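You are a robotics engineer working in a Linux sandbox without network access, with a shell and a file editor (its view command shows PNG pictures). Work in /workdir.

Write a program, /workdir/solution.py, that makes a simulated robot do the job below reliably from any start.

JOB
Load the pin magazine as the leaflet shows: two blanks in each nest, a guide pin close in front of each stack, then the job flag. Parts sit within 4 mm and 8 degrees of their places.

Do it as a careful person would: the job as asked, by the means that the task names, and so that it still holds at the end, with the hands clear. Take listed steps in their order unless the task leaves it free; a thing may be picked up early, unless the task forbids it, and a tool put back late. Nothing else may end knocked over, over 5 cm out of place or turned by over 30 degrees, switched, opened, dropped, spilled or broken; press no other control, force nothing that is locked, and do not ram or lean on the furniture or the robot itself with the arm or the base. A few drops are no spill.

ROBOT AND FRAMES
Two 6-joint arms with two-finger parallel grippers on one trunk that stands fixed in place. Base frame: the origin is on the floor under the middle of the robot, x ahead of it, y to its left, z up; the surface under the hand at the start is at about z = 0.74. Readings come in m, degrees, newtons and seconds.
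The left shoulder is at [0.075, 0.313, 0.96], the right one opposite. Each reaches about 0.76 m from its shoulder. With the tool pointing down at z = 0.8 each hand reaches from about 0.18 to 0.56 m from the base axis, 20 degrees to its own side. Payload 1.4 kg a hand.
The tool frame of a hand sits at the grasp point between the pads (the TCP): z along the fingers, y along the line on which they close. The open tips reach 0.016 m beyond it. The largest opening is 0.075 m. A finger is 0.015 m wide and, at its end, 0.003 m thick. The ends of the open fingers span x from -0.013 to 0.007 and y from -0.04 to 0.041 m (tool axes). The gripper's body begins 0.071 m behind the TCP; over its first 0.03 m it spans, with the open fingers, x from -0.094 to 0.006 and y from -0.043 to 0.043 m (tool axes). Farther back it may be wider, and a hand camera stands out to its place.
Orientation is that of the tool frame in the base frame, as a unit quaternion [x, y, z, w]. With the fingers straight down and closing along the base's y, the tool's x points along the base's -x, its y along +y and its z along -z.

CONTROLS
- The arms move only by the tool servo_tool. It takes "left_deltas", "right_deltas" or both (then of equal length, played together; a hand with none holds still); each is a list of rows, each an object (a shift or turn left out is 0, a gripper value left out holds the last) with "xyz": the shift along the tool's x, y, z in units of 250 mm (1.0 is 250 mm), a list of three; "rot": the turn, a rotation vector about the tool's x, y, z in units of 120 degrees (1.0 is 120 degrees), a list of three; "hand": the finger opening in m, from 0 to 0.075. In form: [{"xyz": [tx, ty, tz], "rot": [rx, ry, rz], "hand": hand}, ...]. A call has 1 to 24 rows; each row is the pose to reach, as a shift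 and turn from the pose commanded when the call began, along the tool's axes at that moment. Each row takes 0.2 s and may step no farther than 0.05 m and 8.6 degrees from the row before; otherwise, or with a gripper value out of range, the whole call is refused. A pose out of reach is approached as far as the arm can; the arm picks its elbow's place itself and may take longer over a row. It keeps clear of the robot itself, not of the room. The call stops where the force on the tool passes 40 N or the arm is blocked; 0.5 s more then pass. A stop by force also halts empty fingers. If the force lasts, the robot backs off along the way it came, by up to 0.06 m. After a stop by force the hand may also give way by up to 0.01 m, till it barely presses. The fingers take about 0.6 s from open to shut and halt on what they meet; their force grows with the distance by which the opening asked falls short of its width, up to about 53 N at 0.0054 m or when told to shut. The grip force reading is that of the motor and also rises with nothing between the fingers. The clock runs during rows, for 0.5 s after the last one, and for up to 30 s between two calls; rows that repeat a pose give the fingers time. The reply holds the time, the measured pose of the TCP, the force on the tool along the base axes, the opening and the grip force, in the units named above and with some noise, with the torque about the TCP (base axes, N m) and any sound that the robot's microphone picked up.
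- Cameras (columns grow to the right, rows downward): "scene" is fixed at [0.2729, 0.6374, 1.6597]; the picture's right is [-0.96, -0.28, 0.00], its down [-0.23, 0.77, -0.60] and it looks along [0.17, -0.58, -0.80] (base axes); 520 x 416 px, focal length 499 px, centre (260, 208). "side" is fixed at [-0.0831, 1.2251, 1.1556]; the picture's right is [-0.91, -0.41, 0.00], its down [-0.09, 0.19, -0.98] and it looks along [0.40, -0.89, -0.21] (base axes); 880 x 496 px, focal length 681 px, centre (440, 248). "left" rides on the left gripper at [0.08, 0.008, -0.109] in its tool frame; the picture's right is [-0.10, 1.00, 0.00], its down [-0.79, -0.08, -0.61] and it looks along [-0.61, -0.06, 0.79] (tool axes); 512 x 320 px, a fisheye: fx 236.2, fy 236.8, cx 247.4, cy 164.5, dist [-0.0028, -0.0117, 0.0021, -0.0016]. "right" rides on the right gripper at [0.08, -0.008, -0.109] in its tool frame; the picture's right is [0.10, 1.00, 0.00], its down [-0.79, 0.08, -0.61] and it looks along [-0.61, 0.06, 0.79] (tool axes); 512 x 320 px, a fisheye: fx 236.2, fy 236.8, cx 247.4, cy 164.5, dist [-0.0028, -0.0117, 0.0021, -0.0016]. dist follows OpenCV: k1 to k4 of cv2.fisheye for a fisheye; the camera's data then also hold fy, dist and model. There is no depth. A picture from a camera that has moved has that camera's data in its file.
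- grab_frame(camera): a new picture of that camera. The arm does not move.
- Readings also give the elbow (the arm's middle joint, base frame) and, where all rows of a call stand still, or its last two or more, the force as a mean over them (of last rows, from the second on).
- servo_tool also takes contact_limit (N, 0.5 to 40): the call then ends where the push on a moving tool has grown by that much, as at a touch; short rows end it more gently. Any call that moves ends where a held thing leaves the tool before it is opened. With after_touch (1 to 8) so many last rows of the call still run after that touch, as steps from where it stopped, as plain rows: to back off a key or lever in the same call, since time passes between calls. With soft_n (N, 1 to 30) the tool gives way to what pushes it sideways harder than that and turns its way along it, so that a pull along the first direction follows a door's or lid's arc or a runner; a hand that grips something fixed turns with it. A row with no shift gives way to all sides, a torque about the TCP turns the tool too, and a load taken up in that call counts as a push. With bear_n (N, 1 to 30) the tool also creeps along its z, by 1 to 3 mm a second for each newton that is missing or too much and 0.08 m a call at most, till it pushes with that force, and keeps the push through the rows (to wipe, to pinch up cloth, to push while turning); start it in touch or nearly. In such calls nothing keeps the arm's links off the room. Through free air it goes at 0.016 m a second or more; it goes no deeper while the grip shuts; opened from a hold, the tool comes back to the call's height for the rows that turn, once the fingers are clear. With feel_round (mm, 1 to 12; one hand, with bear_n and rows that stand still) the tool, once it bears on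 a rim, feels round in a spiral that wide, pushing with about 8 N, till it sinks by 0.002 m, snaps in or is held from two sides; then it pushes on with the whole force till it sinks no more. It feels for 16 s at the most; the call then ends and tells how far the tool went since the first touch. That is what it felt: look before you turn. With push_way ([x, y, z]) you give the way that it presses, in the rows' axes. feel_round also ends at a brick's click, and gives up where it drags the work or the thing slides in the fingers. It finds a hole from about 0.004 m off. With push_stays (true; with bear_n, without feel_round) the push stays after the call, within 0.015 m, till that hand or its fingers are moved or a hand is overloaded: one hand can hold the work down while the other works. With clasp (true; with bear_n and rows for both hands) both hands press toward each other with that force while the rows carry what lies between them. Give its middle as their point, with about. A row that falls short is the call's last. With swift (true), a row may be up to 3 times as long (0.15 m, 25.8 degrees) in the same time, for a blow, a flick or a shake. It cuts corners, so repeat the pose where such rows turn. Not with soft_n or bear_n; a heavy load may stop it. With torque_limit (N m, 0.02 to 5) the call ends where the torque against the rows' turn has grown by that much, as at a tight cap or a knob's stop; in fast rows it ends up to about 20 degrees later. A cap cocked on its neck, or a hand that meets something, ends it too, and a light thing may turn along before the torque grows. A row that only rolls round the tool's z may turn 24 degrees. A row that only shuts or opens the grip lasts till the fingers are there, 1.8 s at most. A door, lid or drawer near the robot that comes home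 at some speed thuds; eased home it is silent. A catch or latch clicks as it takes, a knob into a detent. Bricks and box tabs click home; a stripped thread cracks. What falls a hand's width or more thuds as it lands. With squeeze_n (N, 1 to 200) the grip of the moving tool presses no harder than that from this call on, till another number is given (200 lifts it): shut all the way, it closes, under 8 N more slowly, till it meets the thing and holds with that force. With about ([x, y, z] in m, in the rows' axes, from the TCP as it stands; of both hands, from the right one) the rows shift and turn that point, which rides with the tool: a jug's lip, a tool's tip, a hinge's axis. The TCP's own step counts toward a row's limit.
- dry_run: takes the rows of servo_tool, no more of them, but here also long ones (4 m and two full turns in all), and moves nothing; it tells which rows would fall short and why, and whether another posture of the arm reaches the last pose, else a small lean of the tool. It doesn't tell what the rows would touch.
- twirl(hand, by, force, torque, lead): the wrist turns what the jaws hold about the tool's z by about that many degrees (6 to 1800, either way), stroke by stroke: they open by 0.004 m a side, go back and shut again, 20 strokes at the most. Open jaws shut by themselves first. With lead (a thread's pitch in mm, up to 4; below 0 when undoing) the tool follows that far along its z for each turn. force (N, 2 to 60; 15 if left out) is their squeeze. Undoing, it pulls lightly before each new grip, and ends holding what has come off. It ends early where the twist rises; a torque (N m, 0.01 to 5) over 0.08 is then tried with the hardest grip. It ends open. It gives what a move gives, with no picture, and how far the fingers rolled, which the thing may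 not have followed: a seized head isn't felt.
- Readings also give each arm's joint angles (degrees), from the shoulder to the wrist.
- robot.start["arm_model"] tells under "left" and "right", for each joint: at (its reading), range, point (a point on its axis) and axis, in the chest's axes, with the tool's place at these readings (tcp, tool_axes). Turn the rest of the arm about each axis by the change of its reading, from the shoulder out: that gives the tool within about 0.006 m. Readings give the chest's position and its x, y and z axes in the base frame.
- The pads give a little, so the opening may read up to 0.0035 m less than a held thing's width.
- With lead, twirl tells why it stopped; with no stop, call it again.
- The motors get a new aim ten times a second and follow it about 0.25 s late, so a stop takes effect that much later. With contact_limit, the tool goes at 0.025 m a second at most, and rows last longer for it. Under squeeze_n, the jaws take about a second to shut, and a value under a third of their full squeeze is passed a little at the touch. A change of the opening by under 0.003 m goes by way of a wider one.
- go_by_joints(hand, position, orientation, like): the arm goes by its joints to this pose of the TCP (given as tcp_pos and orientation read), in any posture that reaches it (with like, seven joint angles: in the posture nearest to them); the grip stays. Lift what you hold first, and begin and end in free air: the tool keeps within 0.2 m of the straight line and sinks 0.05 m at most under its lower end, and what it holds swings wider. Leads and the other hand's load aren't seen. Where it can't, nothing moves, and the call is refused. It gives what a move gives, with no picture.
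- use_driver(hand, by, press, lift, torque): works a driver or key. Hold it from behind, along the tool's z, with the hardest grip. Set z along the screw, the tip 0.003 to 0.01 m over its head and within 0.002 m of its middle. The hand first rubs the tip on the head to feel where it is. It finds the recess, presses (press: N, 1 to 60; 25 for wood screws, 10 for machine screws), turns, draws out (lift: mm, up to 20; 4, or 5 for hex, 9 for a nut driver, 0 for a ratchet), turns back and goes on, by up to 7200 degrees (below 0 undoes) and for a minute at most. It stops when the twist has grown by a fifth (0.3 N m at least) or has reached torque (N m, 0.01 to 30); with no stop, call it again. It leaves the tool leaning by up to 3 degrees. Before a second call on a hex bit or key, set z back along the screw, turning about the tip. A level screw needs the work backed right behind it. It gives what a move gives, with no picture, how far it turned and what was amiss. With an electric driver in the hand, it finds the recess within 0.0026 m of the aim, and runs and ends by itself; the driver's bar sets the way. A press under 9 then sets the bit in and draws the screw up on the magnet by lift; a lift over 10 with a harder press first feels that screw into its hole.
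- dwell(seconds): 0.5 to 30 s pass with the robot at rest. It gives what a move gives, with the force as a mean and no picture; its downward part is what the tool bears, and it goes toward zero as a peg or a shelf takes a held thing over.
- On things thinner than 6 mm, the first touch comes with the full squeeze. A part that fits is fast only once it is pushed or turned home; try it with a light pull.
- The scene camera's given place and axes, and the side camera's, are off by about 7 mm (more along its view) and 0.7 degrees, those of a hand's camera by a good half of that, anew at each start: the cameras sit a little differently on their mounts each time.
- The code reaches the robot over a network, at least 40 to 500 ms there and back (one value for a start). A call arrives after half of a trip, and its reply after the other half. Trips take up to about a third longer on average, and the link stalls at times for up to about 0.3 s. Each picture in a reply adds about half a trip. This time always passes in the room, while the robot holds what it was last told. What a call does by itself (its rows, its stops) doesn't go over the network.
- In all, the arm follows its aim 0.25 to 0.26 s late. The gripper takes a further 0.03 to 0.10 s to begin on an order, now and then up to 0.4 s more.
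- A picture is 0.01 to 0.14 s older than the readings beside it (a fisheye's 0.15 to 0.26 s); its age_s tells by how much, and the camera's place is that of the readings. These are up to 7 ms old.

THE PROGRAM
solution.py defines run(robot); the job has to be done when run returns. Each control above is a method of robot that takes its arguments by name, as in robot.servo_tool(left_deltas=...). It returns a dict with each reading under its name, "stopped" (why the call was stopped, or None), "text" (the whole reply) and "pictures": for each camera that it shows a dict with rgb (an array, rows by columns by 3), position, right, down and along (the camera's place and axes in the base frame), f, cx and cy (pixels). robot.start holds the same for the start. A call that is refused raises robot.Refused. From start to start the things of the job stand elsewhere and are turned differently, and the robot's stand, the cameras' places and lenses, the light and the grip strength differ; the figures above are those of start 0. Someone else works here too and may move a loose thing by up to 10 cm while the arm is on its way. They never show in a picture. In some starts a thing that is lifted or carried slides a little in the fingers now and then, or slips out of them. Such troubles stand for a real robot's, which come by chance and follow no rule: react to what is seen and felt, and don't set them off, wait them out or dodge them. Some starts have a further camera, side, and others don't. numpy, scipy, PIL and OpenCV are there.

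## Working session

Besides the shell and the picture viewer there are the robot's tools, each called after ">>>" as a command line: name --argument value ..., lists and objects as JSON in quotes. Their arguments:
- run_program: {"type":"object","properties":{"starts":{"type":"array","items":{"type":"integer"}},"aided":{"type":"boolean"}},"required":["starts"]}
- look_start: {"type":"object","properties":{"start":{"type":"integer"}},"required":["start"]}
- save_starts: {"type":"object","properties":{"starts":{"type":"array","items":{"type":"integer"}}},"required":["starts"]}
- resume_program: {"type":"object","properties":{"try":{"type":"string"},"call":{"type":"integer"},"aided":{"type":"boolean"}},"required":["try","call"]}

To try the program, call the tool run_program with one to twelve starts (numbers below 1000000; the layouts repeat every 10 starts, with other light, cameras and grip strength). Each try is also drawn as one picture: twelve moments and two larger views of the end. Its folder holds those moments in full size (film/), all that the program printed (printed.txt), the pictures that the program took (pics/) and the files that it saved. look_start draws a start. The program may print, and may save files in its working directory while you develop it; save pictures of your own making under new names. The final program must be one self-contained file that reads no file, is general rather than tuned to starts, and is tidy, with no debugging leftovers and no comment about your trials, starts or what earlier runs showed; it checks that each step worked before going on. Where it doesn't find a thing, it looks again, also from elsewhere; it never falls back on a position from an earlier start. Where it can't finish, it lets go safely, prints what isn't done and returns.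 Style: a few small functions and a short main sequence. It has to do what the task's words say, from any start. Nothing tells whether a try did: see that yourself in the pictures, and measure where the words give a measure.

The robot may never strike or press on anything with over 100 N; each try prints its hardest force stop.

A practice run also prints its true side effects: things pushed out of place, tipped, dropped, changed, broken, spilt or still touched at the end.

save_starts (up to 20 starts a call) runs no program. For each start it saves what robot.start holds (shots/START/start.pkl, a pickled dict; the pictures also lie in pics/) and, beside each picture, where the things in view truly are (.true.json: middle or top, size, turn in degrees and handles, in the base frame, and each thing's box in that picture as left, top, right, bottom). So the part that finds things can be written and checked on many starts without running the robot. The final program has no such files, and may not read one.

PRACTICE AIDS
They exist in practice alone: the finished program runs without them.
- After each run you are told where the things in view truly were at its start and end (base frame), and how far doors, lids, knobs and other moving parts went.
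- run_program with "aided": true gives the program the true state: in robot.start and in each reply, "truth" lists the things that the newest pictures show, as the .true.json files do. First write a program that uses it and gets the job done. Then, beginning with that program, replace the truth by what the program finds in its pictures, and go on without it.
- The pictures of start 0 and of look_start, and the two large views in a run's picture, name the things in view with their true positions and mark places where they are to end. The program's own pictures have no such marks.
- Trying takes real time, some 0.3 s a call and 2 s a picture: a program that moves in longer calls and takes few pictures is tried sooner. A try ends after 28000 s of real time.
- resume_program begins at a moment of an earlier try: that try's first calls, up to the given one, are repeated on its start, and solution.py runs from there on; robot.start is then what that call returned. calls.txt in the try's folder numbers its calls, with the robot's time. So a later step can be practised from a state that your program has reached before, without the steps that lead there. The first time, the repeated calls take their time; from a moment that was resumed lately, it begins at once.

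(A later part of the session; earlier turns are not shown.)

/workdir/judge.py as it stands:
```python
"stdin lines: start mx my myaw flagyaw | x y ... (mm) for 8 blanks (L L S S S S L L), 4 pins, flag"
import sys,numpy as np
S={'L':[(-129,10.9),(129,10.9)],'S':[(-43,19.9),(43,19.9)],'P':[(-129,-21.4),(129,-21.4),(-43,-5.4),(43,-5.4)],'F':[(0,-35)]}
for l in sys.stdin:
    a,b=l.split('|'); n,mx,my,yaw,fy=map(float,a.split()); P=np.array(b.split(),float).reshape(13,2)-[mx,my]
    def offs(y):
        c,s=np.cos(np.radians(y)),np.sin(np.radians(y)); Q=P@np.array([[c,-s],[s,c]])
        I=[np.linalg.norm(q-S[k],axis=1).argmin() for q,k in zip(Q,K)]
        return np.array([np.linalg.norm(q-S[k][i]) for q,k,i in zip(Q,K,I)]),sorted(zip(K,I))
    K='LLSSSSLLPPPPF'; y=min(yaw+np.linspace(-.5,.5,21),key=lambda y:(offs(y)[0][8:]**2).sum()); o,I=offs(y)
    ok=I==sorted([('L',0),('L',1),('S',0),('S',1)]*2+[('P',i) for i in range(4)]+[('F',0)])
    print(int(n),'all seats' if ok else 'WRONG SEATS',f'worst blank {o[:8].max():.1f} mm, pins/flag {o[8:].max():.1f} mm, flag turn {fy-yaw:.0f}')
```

View /workdir/runs/041_start129/film.png

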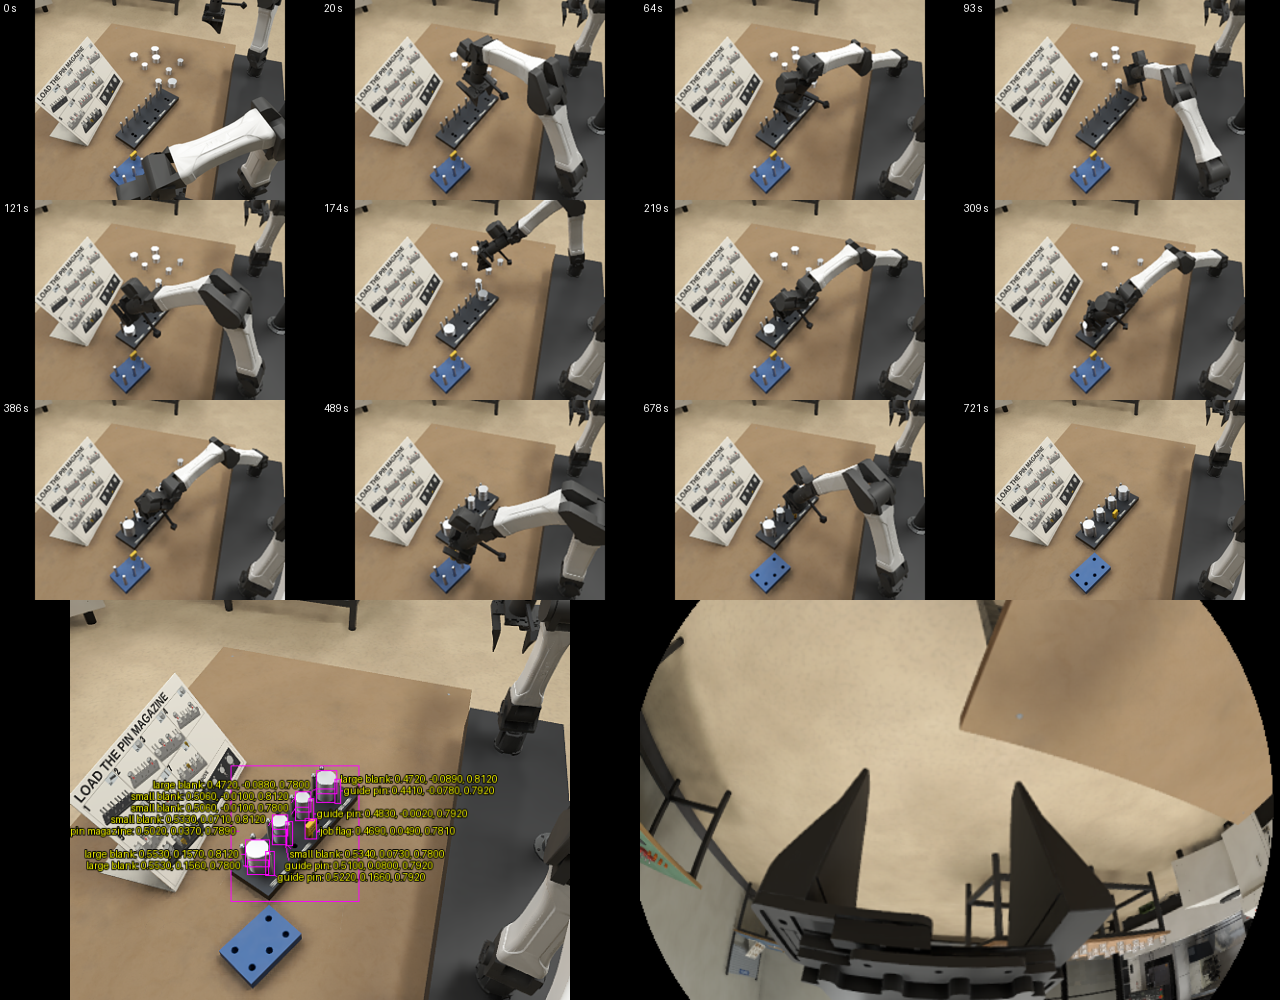

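>>> run_program --starts '[31400,27181,16182,14143,57724,69315,22366,30107,43428,91599]'

```text
start 31400: the program ran to its end; ended at 867 s after 418 calls; force stops 0; side effects: none; picture: runs/042_start31400/film.png
truly, at the start (base frame, m): pin magazine middle [0.453, 0.081, 0.789], turned -69.0 degrees; large blank middle [0.347, -0.154, 0.756], turned -89.0 degrees; large blank middle [0.539, -0.378, 0.756], turned 132.0 degrees; small blank middle [0.431, -0.25, 0.756], turned -41.0 degrees; small blank middle [0.661, -0.157, 0.756], turned 79.0 degrees; small blank middle [0.532, -0.141, 0.756], turned 10.0 degrees; small blank middle [0.337, -0.222, 0.756], turned -26.0 degrees; large blank middle [0.651, -0.268, 0.756], turned -142.0 degrees; large blank middle [0.518, -0.238, 0.756], turned 46.0 degrees; guide pin middle [0.578, 0.416, 0.792], turned -121.0 degrees; guide pin middle [0.555, 0.377, 0.792], turned -121.0 degrees; guide pin middle [0.531, 0.339, 0.792], turned -121.0 degrees; guide pin middle [0.621, 0.39, 0.792], turned -121.0 degrees; job flag middle [0.574, 0.313, 0.781], turned -121.0 degrees; pin rack middle [0.576, 0.364, 0.753], turned -121.0 degrees
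truly, at the end (base frame, m): pin magazine middle [0.453, 0.081, 0.789], turned -69.0 degrees; large blank middle [0.415, 0.205, 0.78], turned -9.0 degrees; large blank middle [0.416, 0.205, 0.812], turned 178.0 degrees; small blank middle [0.487, 0.048, 0.812], turned 20.0 degrees; small blank middle [0.487, 0.048, 0.78], turned 100.0 degrees; small blank middle [0.455, 0.128, 0.78], turned 21.0 degrees; small blank middle [0.456, 0.128, 0.812], turned 39.0 degrees; large blank middle [0.51, -0.035, 0.78], turned -121.0 degrees; large blank middle [0.51, -0.036, 0.812], turned 67.0 degrees; guide pin middle [0.463, 0.039, 0.792], turned -108.0 degrees; guide pin middle [0.432, 0.119, 0.792], turned -108.0 degrees; guide pin middle [0.48, -0.047, 0.792], turned -108.0 degrees; guide pin middle [0.386, 0.193, 0.792], turned -108.0 degrees; job flag middle [0.42, 0.068, 0.781], turned -68.0 degrees
Setback: the right arm stopped: stopped in row 8 (right hand): the held thing left the tool; the commanded pose is now the measured one.
Setback: the large blank is no longer between the fingers.
Setback: the large blank is not where it was.
Setback: the left arm stopped: stopped in row 7 (left hand): the held thing left the tool; the commanded pose is now the measured one.
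Setback: the small blank is no longer between the fingers.
The magazine is loaded.

start 27181: the program ran to its end; ended at 735 s after 412 calls; force stops 0; side effects: none; picture: runs/042_start27181/film.png
truly, at the start (base frame, m): pin magazine middle [0.561, -0.043, 0.789], turned -76.0 degrees; large blank middle [0.421, -0.278, 0.756], turned -76.0 degrees; large blank middle [0.625, -0.492, 0.756], turned -96.0 degrees; small blank middle [0.4, -0.381, 0.756], turned -47.0 degrees; small blank middle [0.642, -0.267, 0.756], turned -78.0 degrees; small blank middle [0.561, -0.324, 0.756], turned 21.0 degrees; small blank middle [0.462, -0.473, 0.756], turned -41.0 degrees; large blank middle [0.728, -0.387, 0.756], turned 9.0 degrees; large blank middle [0.57, -0.406, 0.756], turned 20.0 degrees; guide pin middle [0.448, 0.353, 0.792], turned -121.0 degrees; guide pin middle [0.425, 0.314, 0.792], turned -121.0 degrees; guide pin middle [0.402, 0.276, 0.792], turned -121.0 degrees; guide pin middle [0.491, 0.327, 0.792], turned -121.0 degrees; job flag middle [0.444, 0.25, 0.781], turned -121.0 degrees; pin rack middle [0.446, 0.301, 0.753], turned -121.0 degrees
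truly, at the end (base frame, m): pin magazine middle [0.561, -0.043, 0.789], turned -76.0 degrees; large blank middle [0.54, 0.085, 0.812], turned -110.0 degrees; large blank middle [0.54, 0.085, 0.78], turned -53.0 degrees; small blank middle [0.591, -0.08, 0.812], turned 28.0 degrees; small blank middle [0.591, -0.08, 0.78], turned -69.0 degrees; small blank middle [0.569, 0.003, 0.812], turned 37.0 degrees; small blank middle [0.57, 0.004, 0.78], turned -6.0 degrees; large blank middle [0.603, -0.165, 0.812], turned 24.0 degrees; large blank middle [0.603, -0.165, 0.78], turned 45.0 degrees; guide pin middle [0.545, -0.003, 0.792], turned -125.0 degrees; guide pin middle [0.508, 0.077, 0.792], turned -106.0 degrees; guide pin middle [0.572, -0.173, 0.792], turned -166.0 degrees; guide pin middle [0.566, -0.086, 0.792], turned -150.0 degrees; job flag middle [0.527, -0.052, 0.781], turned -76.0 degrees
Setback: the right arm stopped: stopped in row 8 (right hand): the held thing left the tool; the commanded pose is now the measured one.
Setback: the large blank is no longer between the fingers.
Setback: the small blank is not where it was.
The magazine is loaded.

start 16182: the program ran to its end; ended at 841 s after 470 calls; force stops 0; side effects: none; picture: runs/042_start16182/film.png
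truly, at the start (base frame, m): pin magazine middle [0.461, -0.067, 0.789], turned -160.0 degrees; large blank middle [0.657, -0.24, 0.756], turned -127.0 degrees; large blank middle [0.614, -0.502, 0.756], turned -57.0 degrees; small blank middle [0.485, -0.282, 0.756], turned -143.0 degrees; small blank middle [0.7, -0.329, 0.756], turned -69.0 degrees; small blank middle [0.551, -0.226, 0.756], turned -48.0 degrees; small blank middle [0.538, -0.425, 0.756], turned -48.0 degrees; large blank middle [0.705, -0.412, 0.756], turned 3.0 degrees; large blank middle [0.621, -0.4, 0.756], turned 32.0 degrees; guide pin middle [0.426, 0.29, 0.792], turned -56.0 degrees; guide pin middle [0.451, 0.252, 0.792], turned -56.0 degrees; guide pin middle [0.476, 0.215, 0.792], turned -56.0 degrees; guide pin middle [0.468, 0.318, 0.792], turned -56.0 degrees; job flag middle [0.518, 0.243, 0.781], turned -56.0 degrees; pin rack middle [0.472, 0.266, 0.753], turned -56.0 degrees
truly, at the end (base frame, m): pin magazine middle [0.461, -0.067, 0.789], turned -160.0 degrees; large blank middle [0.586, -0.033, 0.812], turned -137.0 degrees; large blank middle [0.344, -0.123, 0.78], turned -96.0 degrees; small blank middle [0.509, -0.07, 0.78], turned -32.0 degrees; small blank middle [0.428, -0.101, 0.812], turned -127.0 degrees; small blank middle [0.509, -0.071, 0.812], turned -27.0 degrees; small blank middle [0.428, -0.101, 0.78], turned -18.0 degrees; large blank middle [0.344, -0.123, 0.812], turned -36.0 degrees; large blank middle [0.585, -0.032, 0.78], turned 34.0 degrees; guide pin middle [0.419, -0.077, 0.792], turned -129.0 degrees; guide pin middle [0.333, -0.093, 0.792], turned -120.0 degrees; guide pin middle [0.5, -0.047, 0.792], turned -120.0 degrees; guide pin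 middle [0.575, -0.003, 0.792], turned -129.0 degrees; job flag middle [0.449, -0.035, 0.781], turned -160.0 degrees
The magazine is loaded.

start 14143: the program ran to its end; ended at 962 s after 503 calls; force stops 0; side effects: none; picture: runs/042_start14143/film.png
truly, at the start (base frame, m): pin magazine middle [0.53, 0.138, 0.789], turned -8.0 degrees; large blank middle [0.42, 0.013, 0.756], turned -98.0 degrees; large blank middle [0.67, -0.292, 0.756], turned -72.0 degrees; small blank middle [0.437, -0.08, 0.756], turned 37.0 degrees; small blank middle [0.719, -0.105, 0.756], turned -70.0 degrees; small blank middle [0.639, -0.06, 0.756], turned -24.0 degrees; small blank middle [0.486, -0.289, 0.756], turned 41.0 degrees; large blank middle [0.705, -0.209, 0.756], turned 21.0 degrees; large blank middle [0.525, -0.116, 0.756], turned 17.0 degrees; guide pin middle [0.5, 0.541, 0.792], turned -102.0 degrees; guide pin middle [0.49, 0.497, 0.792], turned -102.0 degrees; guide pin middle [0.481, 0.453, 0.792], turned -102.0 degrees; guide pin middle [0.549, 0.53, 0.792], turned -102.0 degrees; job flag middle [0.53, 0.442, 0.781], turned -102.0 degrees; pin rack middle [0.515, 0.492, 0.753], turned -102.0 degrees
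truly, at the end (base frame, m): pin magazine middle [0.53, 0.138, 0.789], turned -8.0 degrees; large blank middle [0.405, 0.167, 0.78], turned -58.0 degrees; large blank middle [0.404, 0.167, 0.812], turned 12.0 degrees; small blank middle [0.49, 0.164, 0.812], turned 99.0 degrees; small blank middle [0.575, 0.151, 0.78], turned -8.0 degrees; small blank middle [0.491, 0.163, 0.78], turned 38.0 degrees; small blank middle [0.575, 0.152, 0.812], turned 144.0 degrees; large blank middle [0.66, 0.129, 0.812], turned 103.0 degrees; large blank middle [0.659, 0.131, 0.78], turned 79.0 degrees; guide pin middle [0.487, 0.139, 0.792], turned -68.0 degrees; guide pin middle [0.654, 0.099, 0.792], turned -178.0 degrees; guide pin middle [0.572, 0.127, 0.792], turned 152.0 degrees; guide pin middle [0.399, 0.135, 0.792], turned 132.0 degrees; job flag middle [0.525, 0.104, 0.781], turned -8.0 degrees
Setback: the right arm stopped: stopped in row 7 (right hand): the held thing left the tool; the commanded pose is now the measured one.
Setback: the large blank is no longer between the fingers.
The magazine is loaded.

start 57724: the program ran to its end; ended at 740 s after 420 calls; force stops 0; side effects: none; picture: runs/042_start57724/film.png
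truly, at the start (base frame, m): pin magazine middle [0.531, -0.073, 0.789], turned -72.0 degrees; large blank middle [0.506, -0.316, 0.756], turned -86.0 degrees; large blank middle [0.696, -0.495, 0.756], turned -178.0 degrees; small blank middle [0.433, -0.359, 0.756], turned -63.0 degrees; small blank middle [0.717, -0.265, 0.756], turned -21.0 degrees; small blank middle [0.732, -0.188, 0.756], turned -44.0 degrees; small blank middle [0.523, -0.412, 0.756], turned -21.0 degrees; large blank middle [0.797, -0.378, 0.756], turned 13.0 degrees; large blank middle [0.687, -0.419, 0.756], turned 16.0 degrees; guide pin middle [0.466, 0.303, 0.792], turned -100.0 degrees; guide pin middle [0.458, 0.259, 0.792], turned -100.0 degrees; guide pin middle [0.45, 0.214, 0.792], turned -100.0 degrees; guide pin middle [0.515, 0.294, 0.792], turned -100.0 degrees; job flag middle [0.499, 0.205, 0.781], turned -100.0 degrees; pin rack middle [0.482, 0.254, 0.753], turned -100.0 degrees
truly, at the end (base frame, m): pin magazine middle [0.531, -0.073, 0.789], turned -72.0 degrees; large blank middle [0.501, 0.052, 0.78], turned -68.0 degrees; large blank middle [0.501, 0.053, 0.812], turned -140.0 degrees; small blank middle [0.563, -0.108, 0.78], turned -75.0 degrees; small blank middle [0.536, -0.026, 0.812], turned -13.0 degrees; small blank middle [0.563, -0.108, 0.812], turned -55.0 degrees; small blank middle [0.536, -0.027, 0.78], turned 7.0 degrees; large blank middle [0.582, -0.193, 0.812], turned 62.0 degrees; large blank middle [0.582, -0.192, 0.78], turned 65.0 degrees; guide pin middle [0.512, -0.034, 0.792], turned -91.0 degrees; guide pin middle [0.47, 0.042, 0.792], turned -71.0 degrees; guide pin middle [0.551, -0.202, 0.792], turned -131.0 degrees; guide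 pin middle [0.539, -0.116, 0.792], turned -102.0 degrees; job flag middle [0.497, -0.084, 0.781], turned -71.0 degrees
The magazine is loaded.

start 69315: the program ran to its end; ended at 807 s after 479 calls; force stops 0; side effects: none; picture: runs/042_start69315/film.png
truly, at the start (base frame, m): pin magazine middle [0.533, 0.086, 0.789], turned -31.0 degrees; large blank middle [0.545, -0.142, 0.756], turned -91.0 degrees; large blank middle [0.642, -0.412, 0.756], turned -124.0 degrees; small blank middle [0.439, -0.232, 0.756], turned 47.0 degrees; small blank middle [0.681, -0.096, 0.756], turned -21.0 degrees; small blank middle [0.571, -0.253, 0.756], turned -42.0 degrees; small blank middle [0.403, -0.3, 0.756], turned -18.0 degrees; large blank middle [0.751, -0.213, 0.756], turned 11.0 degrees; large blank middle [0.659, -0.314, 0.756], turned 41.0 degrees; guide pin middle [0.494, 0.42, 0.792], turned -73.0 degrees; guide pin middle [0.507, 0.377, 0.792], turned -73.0 degrees; guide pin middle [0.52, 0.334, 0.792], turned -73.0 degrees; guide pin middle [0.541, 0.434, 0.792], turned -73.0 degrees; job flag middle [0.568, 0.348, 0.781], turned -73.0 degrees; pin rack middle [0.531, 0.384, 0.753], turned -73.0 degrees
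truly, at the end (base frame, m): pin magazine middle [0.533, 0.086, 0.789], turned -31.0 degrees; large blank middle [0.428, 0.162, 0.812], turned -53.0 degrees; large blank middle [0.651, 0.029, 0.78], turned -63.0 degrees; small blank middle [0.507, 0.126, 0.812], turned 49.0 degrees; small blank middle [0.507, 0.126, 0.78], turned 22.0 degrees; small blank middle [0.581, 0.082, 0.78], turned -21.0 degrees; small blank middle [0.581, 0.082, 0.812], turned -17.0 degrees; large blank middle [0.65, 0.029, 0.812], turned 54.0 degrees; large blank middle [0.429, 0.16, 0.78], turned 101.0 degrees; guide pin middle [0.412, 0.134, 0.792], turned -27.0 degrees; guide pin middle [0.568, 0.06, 0.792], turned -51.0 degrees; guide pin middle [0.494, 0.104, 0.792], turned -19.0 degrees; guide pin middle [0.633, 0.002, 0.792], turned -160.0 degrees; job flag middle [0.516, 0.056, 0.781], turned -31.0 degrees
Setback: the large blank is not where it was.
Setback: the right arm stopped: stopped in row 8 (right hand): the held thing left the tool; the commanded pose is now the measured one.
Setback: the small blank is no longer between the fingers.
Setback: the left arm stopped: stopped in row 8 (left hand): the held thing left the tool; the commanded pose is now the measured one.
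Setback: the guide pin is no longer between the fingers.
Setback: the left arm stopped: stopped in row 8 (left hand): the held thing left the tool; the commanded pose is now the measured one.
Setback: the guide pin is no longer between the fingers.
The magazine is loaded.

start 22366: the program ran to its end; ended at 766 s after 421 calls; force stops 0; side effects: none; picture: runs/042_start22366/film.png
truly, at the start (base frame, m): pin magazine middle [0.498, 0.033, 0.789], turned -108.0 degrees; large blank middle [0.392, -0.203, 0.756], turned -80.0 degrees; large blank middle [0.696, -0.389, 0.756], turned -85.0 degrees; small blank middle [0.49, -0.256, 0.756], turned -63.0 degrees; small blank middle [0.648, -0.209, 0.756], turned -56.0 degrees; small blank middle [0.579, -0.198, 0.756], turned -77.0 degrees; small blank middle [0.378, -0.277, 0.756], turned 77.0 degrees; large blank middle [0.677, -0.304, 0.756], turned 27.0 degrees; large blank middle [0.588, -0.343, 0.756], turned 13.0 degrees; guide pin middle [0.52, 0.412, 0.792], turned -98.0 degrees; guide pin middle [0.514, 0.367, 0.792], turned -98.0 degrees; guide pin middle [0.507, 0.323, 0.792], turned -98.0 degrees; guide pin middle [0.57, 0.404, 0.792], turned -98.0 degrees; job flag middle [0.557, 0.315, 0.781], turned -98.0 degrees; pin rack middle [0.538, 0.363, 0.753], turned -98.0 degrees
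truly, at the end (base frame, m): pin magazine middle [0.498, 0.033, 0.789], turned -108.0 degrees; large blank middle [0.548, 0.152, 0.78], turned -38.0 degrees; large blank middle [0.549, 0.152, 0.812], turned -81.0 degrees; small blank middle [0.504, -0.015, 0.78], turned -89.0 degrees; small blank middle [0.504, -0.015, 0.812], turned -83.0 degrees; small blank middle [0.531, 0.067, 0.812], turned -114.0 degrees; small blank middle [0.53, 0.067, 0.78], turned 120.0 degrees; large blank middle [0.469, -0.093, 0.812], turned 9.0 degrees; large blank middle [0.469, -0.094, 0.78], turned -5.0 degrees; guide pin middle [0.48, -0.007, 0.792], turned -128.0 degrees; guide pin middle [0.518, 0.162, 0.792], turned -127.0 degrees; guide pin middle [0.506, 0.075, 0.792], turned -118.0 degrees; guide pin middle [0.439, -0.084, 0.792], turned -128.0 degrees; job flag middle [0.465, 0.043, 0.781], turned -108.0 degrees
The magazine is loaded.

start 30107: the program ran to its end; ended at 1150 s after 553 calls; force stops 0; side effects: none; picture: runs/042_start30107/film.png
truly, at the start (base frame, m): pin magazine middle [0.494, 0.183, 0.789], turned 7.0 degrees; large blank middle [0.671, -0.02, 0.756], turned -95.0 degrees; large blank middle [0.616, -0.286, 0.756], turned -92.0 degrees; small blank middle [0.462, -0.12, 0.756], turned 166.0 degrees; small blank middle [0.602, -0.006, 0.756], turned -84.0 degrees; small blank middle [0.677, -0.102, 0.756], turned -38.0 degrees; small blank middle [0.537, -0.278, 0.756], turned -20.0 degrees; large blank middle [0.733, -0.232, 0.756], turned 37.0 degrees; large blank middle [0.624, -0.194, 0.756], turned 30.0 degrees; guide pin middle [0.504, 0.473, 0.792], turned -119.0 degrees; guide pin middle [0.482, 0.434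, 0.792], turned -119.0 degrees; guide pin middle [0.46, 0.395, 0.792], turned -119.0 degrees; guide pin middle [0.548, 0.449, 0.792], turned -119.0 degrees; job flag middle [0.504, 0.37, 0.781], turned -119.0 degrees; pin rack middle [0.504, 0.422, 0.753], turned -119.0 degrees
truly, at the end (base frame, m): pin magazine middle [0.494, 0.183, 0.789], turned 7.0 degrees; large blank middle [0.622, 0.209, 0.78], turned -8.0 degrees; large blank middle [0.365, 0.179, 0.812], turned -1.0 degrees; small blank middle [0.534, 0.208, 0.812], turned 133.0 degrees; small blank middle [0.534, 0.208, 0.78], turned -119.0 degrees; small blank middle [0.449, 0.198, 0.78], turned 39.0 degrees; small blank middle [0.449, 0.197, 0.812], turned 76.0 degrees; large blank middle [0.622, 0.208, 0.812], turned 154.0 degrees; large blank middle [0.365, 0.178, 0.78], turned 117.0 degrees; guide pin middle [0.625, 0.177, 0.792], turned 146.0 degrees; guide pin middle [0.369, 0.146, 0.792], turned 136.0 degrees; guide pin middle [0.537, 0.183, 0.792], turned 147.0 degrees; guide pin middle [0.452, 0.172, 0.792], turned 137.0 degrees; job flag middle [0.498, 0.148, 0.781], turned 7.0 degrees
Setback: the large blank is not where it was.
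The magazine is loaded.

start 43428: the program ran to its end; ended at 1010 s after 465 calls; force stops 0; side effects: none; picture: runs/042_start43428/film.png
truly, at the start (base frame, m): pin magazine middle [0.495, -0.06, 0.789], turned -153.0 degrees; large blank middle [0.385, -0.257, 0.756], turned -102.0 degrees; large blank middle [0.565, -0.432, 0.756], turned -111.0 degrees; small blank middle [0.495, -0.276, 0.756], turned 64.0 degrees; small blank middle [0.66, -0.243, 0.756], turned -37.0 degrees; small blank middle [0.555, -0.257, 0.756], turned 7.0 degrees; small blank middle [0.391, -0.338, 0.756], turned 20.0 degrees; large blank middle [0.654, -0.352, 0.756], turned -9.0 degrees; large blank middle [0.572, -0.325, 0.756], turned 1.0 degrees; guide pin middle [0.567, 0.394, 0.792], turned -101.0 degrees; guide pin middle [0.558, 0.35, 0.792], turned -101.0 degrees; guide pin middle [0.549, 0.306, 0.792], turned -101.0 degrees; guide pin middle [0.616, 0.384, 0.792], turned -101.0 degrees; job flag middle [0.598, 0.296, 0.781], turned -101.0 degrees; pin rack middle [0.582, 0.345, 0.753], turned -101.0 degrees
truly, at the end (base frame, m): pin magazine middle [0.495, -0.06, 0.789], turned -153.0 degrees; large blank middle [0.615, -0.012, 0.78], turned -85.0 degrees; large blank middle [0.385, -0.128, 0.78], turned -154.0 degrees; small blank middle [0.465, -0.098, 0.78], turned 171.0 degrees; small blank middle [0.542, -0.059, 0.812], turned -40.0 degrees; small blank middle [0.465, -0.098, 0.812], turned 34.0 degrees; small blank middle [0.542, -0.059, 0.78], turned 17.0 degrees; large blank middle [0.615, -0.013, 0.812], turned 7.0 degrees; large blank middle [0.384, -0.128, 0.812], turned -72.0 degrees; guide pin middle [0.37,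 -0.099, 0.792], turned -173.0 degrees; guide pin middle [0.454, -0.075, 0.792], turned -173.0 degrees; guide pin middle [0.531, -0.036, 0.792], turned -163.0 degrees; guide pin middle [0.601, 0.016, 0.792], turned -173.0 degrees; job flag middle [0.479, -0.029, 0.781], turned -153.0 degrees
The magazine is loaded.

start 91599: the program ran to its end; ended at 676 s after 396 calls; force stops 0; side effects: none; picture: runs/042_start91599/film.png
truly, at the start (base frame, m): pin magazine middle [0.502, 0.037, 0.789], turned -108.0 degrees; large blank middle [0.455, -0.21, 0.756], turned 28.0 degrees; large blank middle [0.635, -0.461, 0.756], turned -90.0 degrees; small blank middle [0.499, -0.298, 0.756], turned -58.0 degrees; small blank middle [0.645, -0.298, 0.756], turned -45.0 degrees; small blank middle [0.528, -0.192, 0.756], turned 17.0 degrees; small blank middle [0.456, -0.396, 0.756], turned -32.0 degrees; large blank middle [0.738, -0.363, 0.756], turned 13.0 degrees; large blank middle [0.602, -0.382, 0.756], turned 46.0 degrees; guide pin middle [0.479, 0.376, 0.792], turned -115.0 degrees; guide pin middle [0.46, 0.335, 0.792], turned -115.0 degrees; guide pin middle [0.441, 0.294, 0.792], turned -115.0 degrees; guide pin middle [0.524, 0.354, 0.792], turned -115.0 degrees; job flag middle [0.486, 0.273, 0.781], turned -115.0 degrees; pin rack middle [0.483, 0.324, 0.753], turned -115.0 degrees
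truly, at the end (base frame, m): pin magazine middle [0.502, 0.037, 0.789], turned -108.0 degrees; large blank middle [0.553, 0.157, 0.78], turned 61.0 degrees; large blank middle [0.471, -0.089, 0.812], turned -98.0 degrees; small blank middle [0.507, -0.01, 0.812], turned -105.0 degrees; small blank middle [0.507, -0.01, 0.78], turned -53.0 degrees; small blank middle [0.534, 0.072, 0.78], turned -21.0 degrees; small blank middle [0.533, 0.071, 0.812], turned -80.0 degrees; large blank middle [0.552, 0.156, 0.812], turned 25.0 degrees; large blank middle [0.472, -0.088, 0.78], turned 38.0 degrees; guide pin middle [0.483, -0.002, 0.792], turned -148.0 degrees; guide pin middle [0.51, 0.08, 0.792], turned -139.0 degrees; guide pin middle [0.522, 0.166, 0.792], turned -138.0 degrees; guide pin middle [0.441, -0.078, 0.792], turned -148.0 degrees; job flag middle [0.469, 0.048, 0.781], turned -108.0 degrees
Setback: the small blank is not where it was.
The magazine is loaded.
```

```bash
cd /workdir && python judge.py <<'E'
31400 453 81 -69 -68 | 415 205 416 205 487 48 487 48 455 128 456 128 510 -35 510 -36 463 39 432 119 480 -47 386 193 420 68
27181 561 -43 -76 -76 | 540 85 540 85 591 -80 591 -80 569 3 570 4 603 -165 603 -165 545 -3 508 77 572 -173 566 -86 527 -52
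16182 461 -67 -160 -160 | 586 -33 344 -123 509 -70 428 -101 509 -71 428 -101 344 -123 585 -32 419 -77 333 -93 500 -47 575 -3 449 -35
14143 530 138 -8 -8 | 405 167 404 167 490 164 575 151 491 163 575 152 660 129 659 131 487 139 654 99 572 127 399 135 525 104
57724 531 -73 -72 -71 | 501 52 501 53 563 -108 536 -26 563 -108 536 -27 582 -193 582 -192 512 -34 470 42 551 -202 539 -116 497 -84
69315 533 86 -31 -31 | 428 162 651 29 507 126 507 126 581 82 581 82 650 29 429 160 412 134 568 60 494 104 633 2 516 56
22366 498 33 -108 -108 | 548 152 549 152 504 -15 504 -15 531 67 530 67 469 -93 469 -94 480 -7 518 162 506 75 439 -84 465 43
30107 494 183 7 7 | 622 209 365 179 534 208 534 208 449 198 449 197 622 208 365 178 625 177 369 146 537 183 452 172 498 148
43428 495 -60 -153 -153 | 615 -12 385 -128 465 -98 542 -59 465 -98 542 -59 615 -13 384 -128 370 -99 454 -75 531 -36 601 16 479 -29
91599 502 37 -108 -108 | 553 157 471 -89 507 -10 507 -10 534 72 533 71 552 156 472 -88 483 -2 510 80 522 166 441 -78 469 48
E
for d in runs/041_* runs/042_*; do echo "$(basename $d) slips $(grep -c 'left the tool' $d/printed.txt) moved $(grep -c 'not where it was' $d/printed.txt) other $(grep Setback $d/printed.txt | grep -vc 'left the tool\|no longer\|not where')"; done | awk '{print; s+=$3; t+=$3>0; m+=$5; u+=$5>0; o+=$7} END{print "slips",s,"in",t,"moved",m,"in",u,"other",o}' | tail -1; cmp solution.py runs/042_start91599/solution.py && cmp solution.py runs/041_start120/solution.py && echo same
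python - <<'E'
import cv2,glob,numpy as np
ims=[]
for d in sorted(glob.glob('runs/042_*'),key=lambda d:d[-1]):
    im=cv2.imread(d+'/film.png')[400:600,995:1245]; im=cv2.resize(im,None,fx=1.3,fy=1.3,interpolation=cv2.INTER_CUBIC)
    cv2.putText(im,d.split('start')[1],(5,250),0,.7,(0,0,255),2); ims.append(im)
cv2.imwrite('v/a.png',np.vstack([np.hstack(ims[:5]),np.hstack(ims[5:])]))
E
```

```text
31400 all seats worst blank 1.1 mm, pins/flag 0.7 mm, flag turn 1
27181 all seats worst blank 0.9 mm, pins/flag 0.4 mm, flag turn 0
16182 all seats worst blank 1.0 mm, pins/flag 1.2 mm, flag turn 0
14143 all seats worst blank 1.8 mm, pins/flag 0.8 mm, flag turn 0
57724 all seats worst blank 1.1 mm, pins/flag 0.8 mm, flag turn 1
69315 all seats worst blank 1.9 mm, pins/flag 1.1 mm, flag turn 0
22366 all seats worst blank 1.4 mm, pins/flag 1.1 mm, flag turn 0
30107 all seats worst blank 1.9 mm, pins/flag 0.5 mm, flag turn 0
43428 all seats worst blank 1.1 mm, pins/flag 0.8 mm, flag turn 0
91599 all seats worst blank 1.5 mm, pins/flag 0.7 mm, flag turn 0
slips 13 in 8 moved 7 in 7 other 2
same
```

View /workdir/v/a.png

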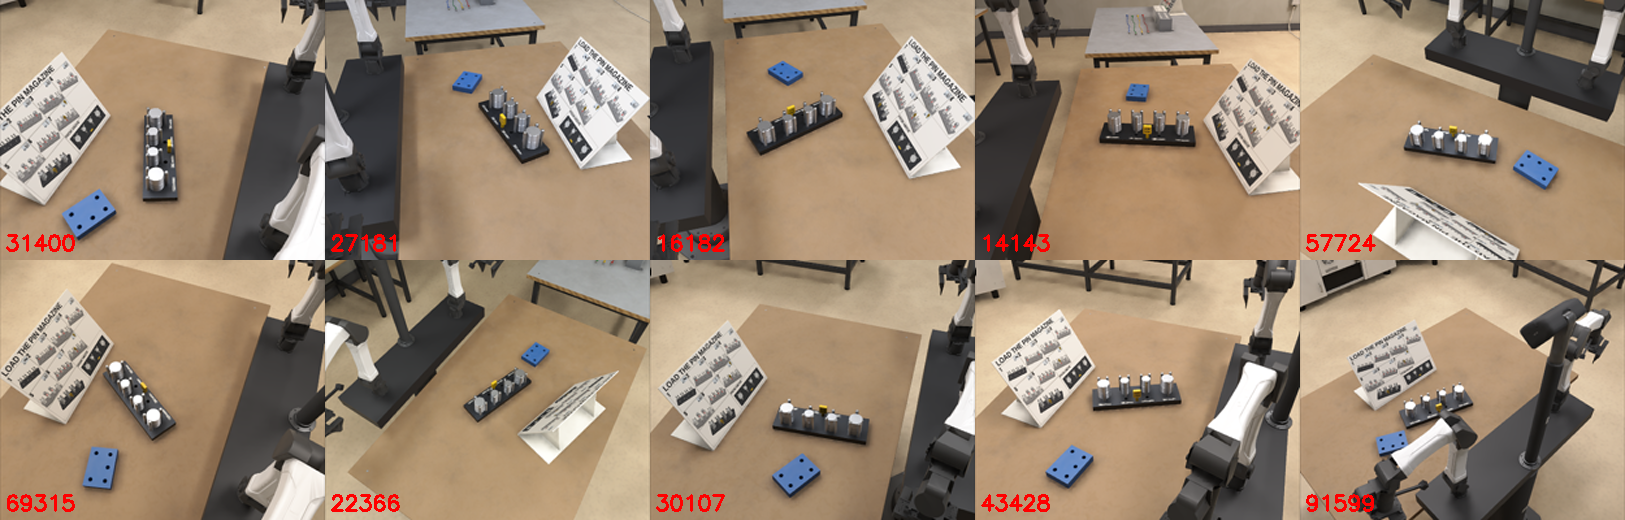

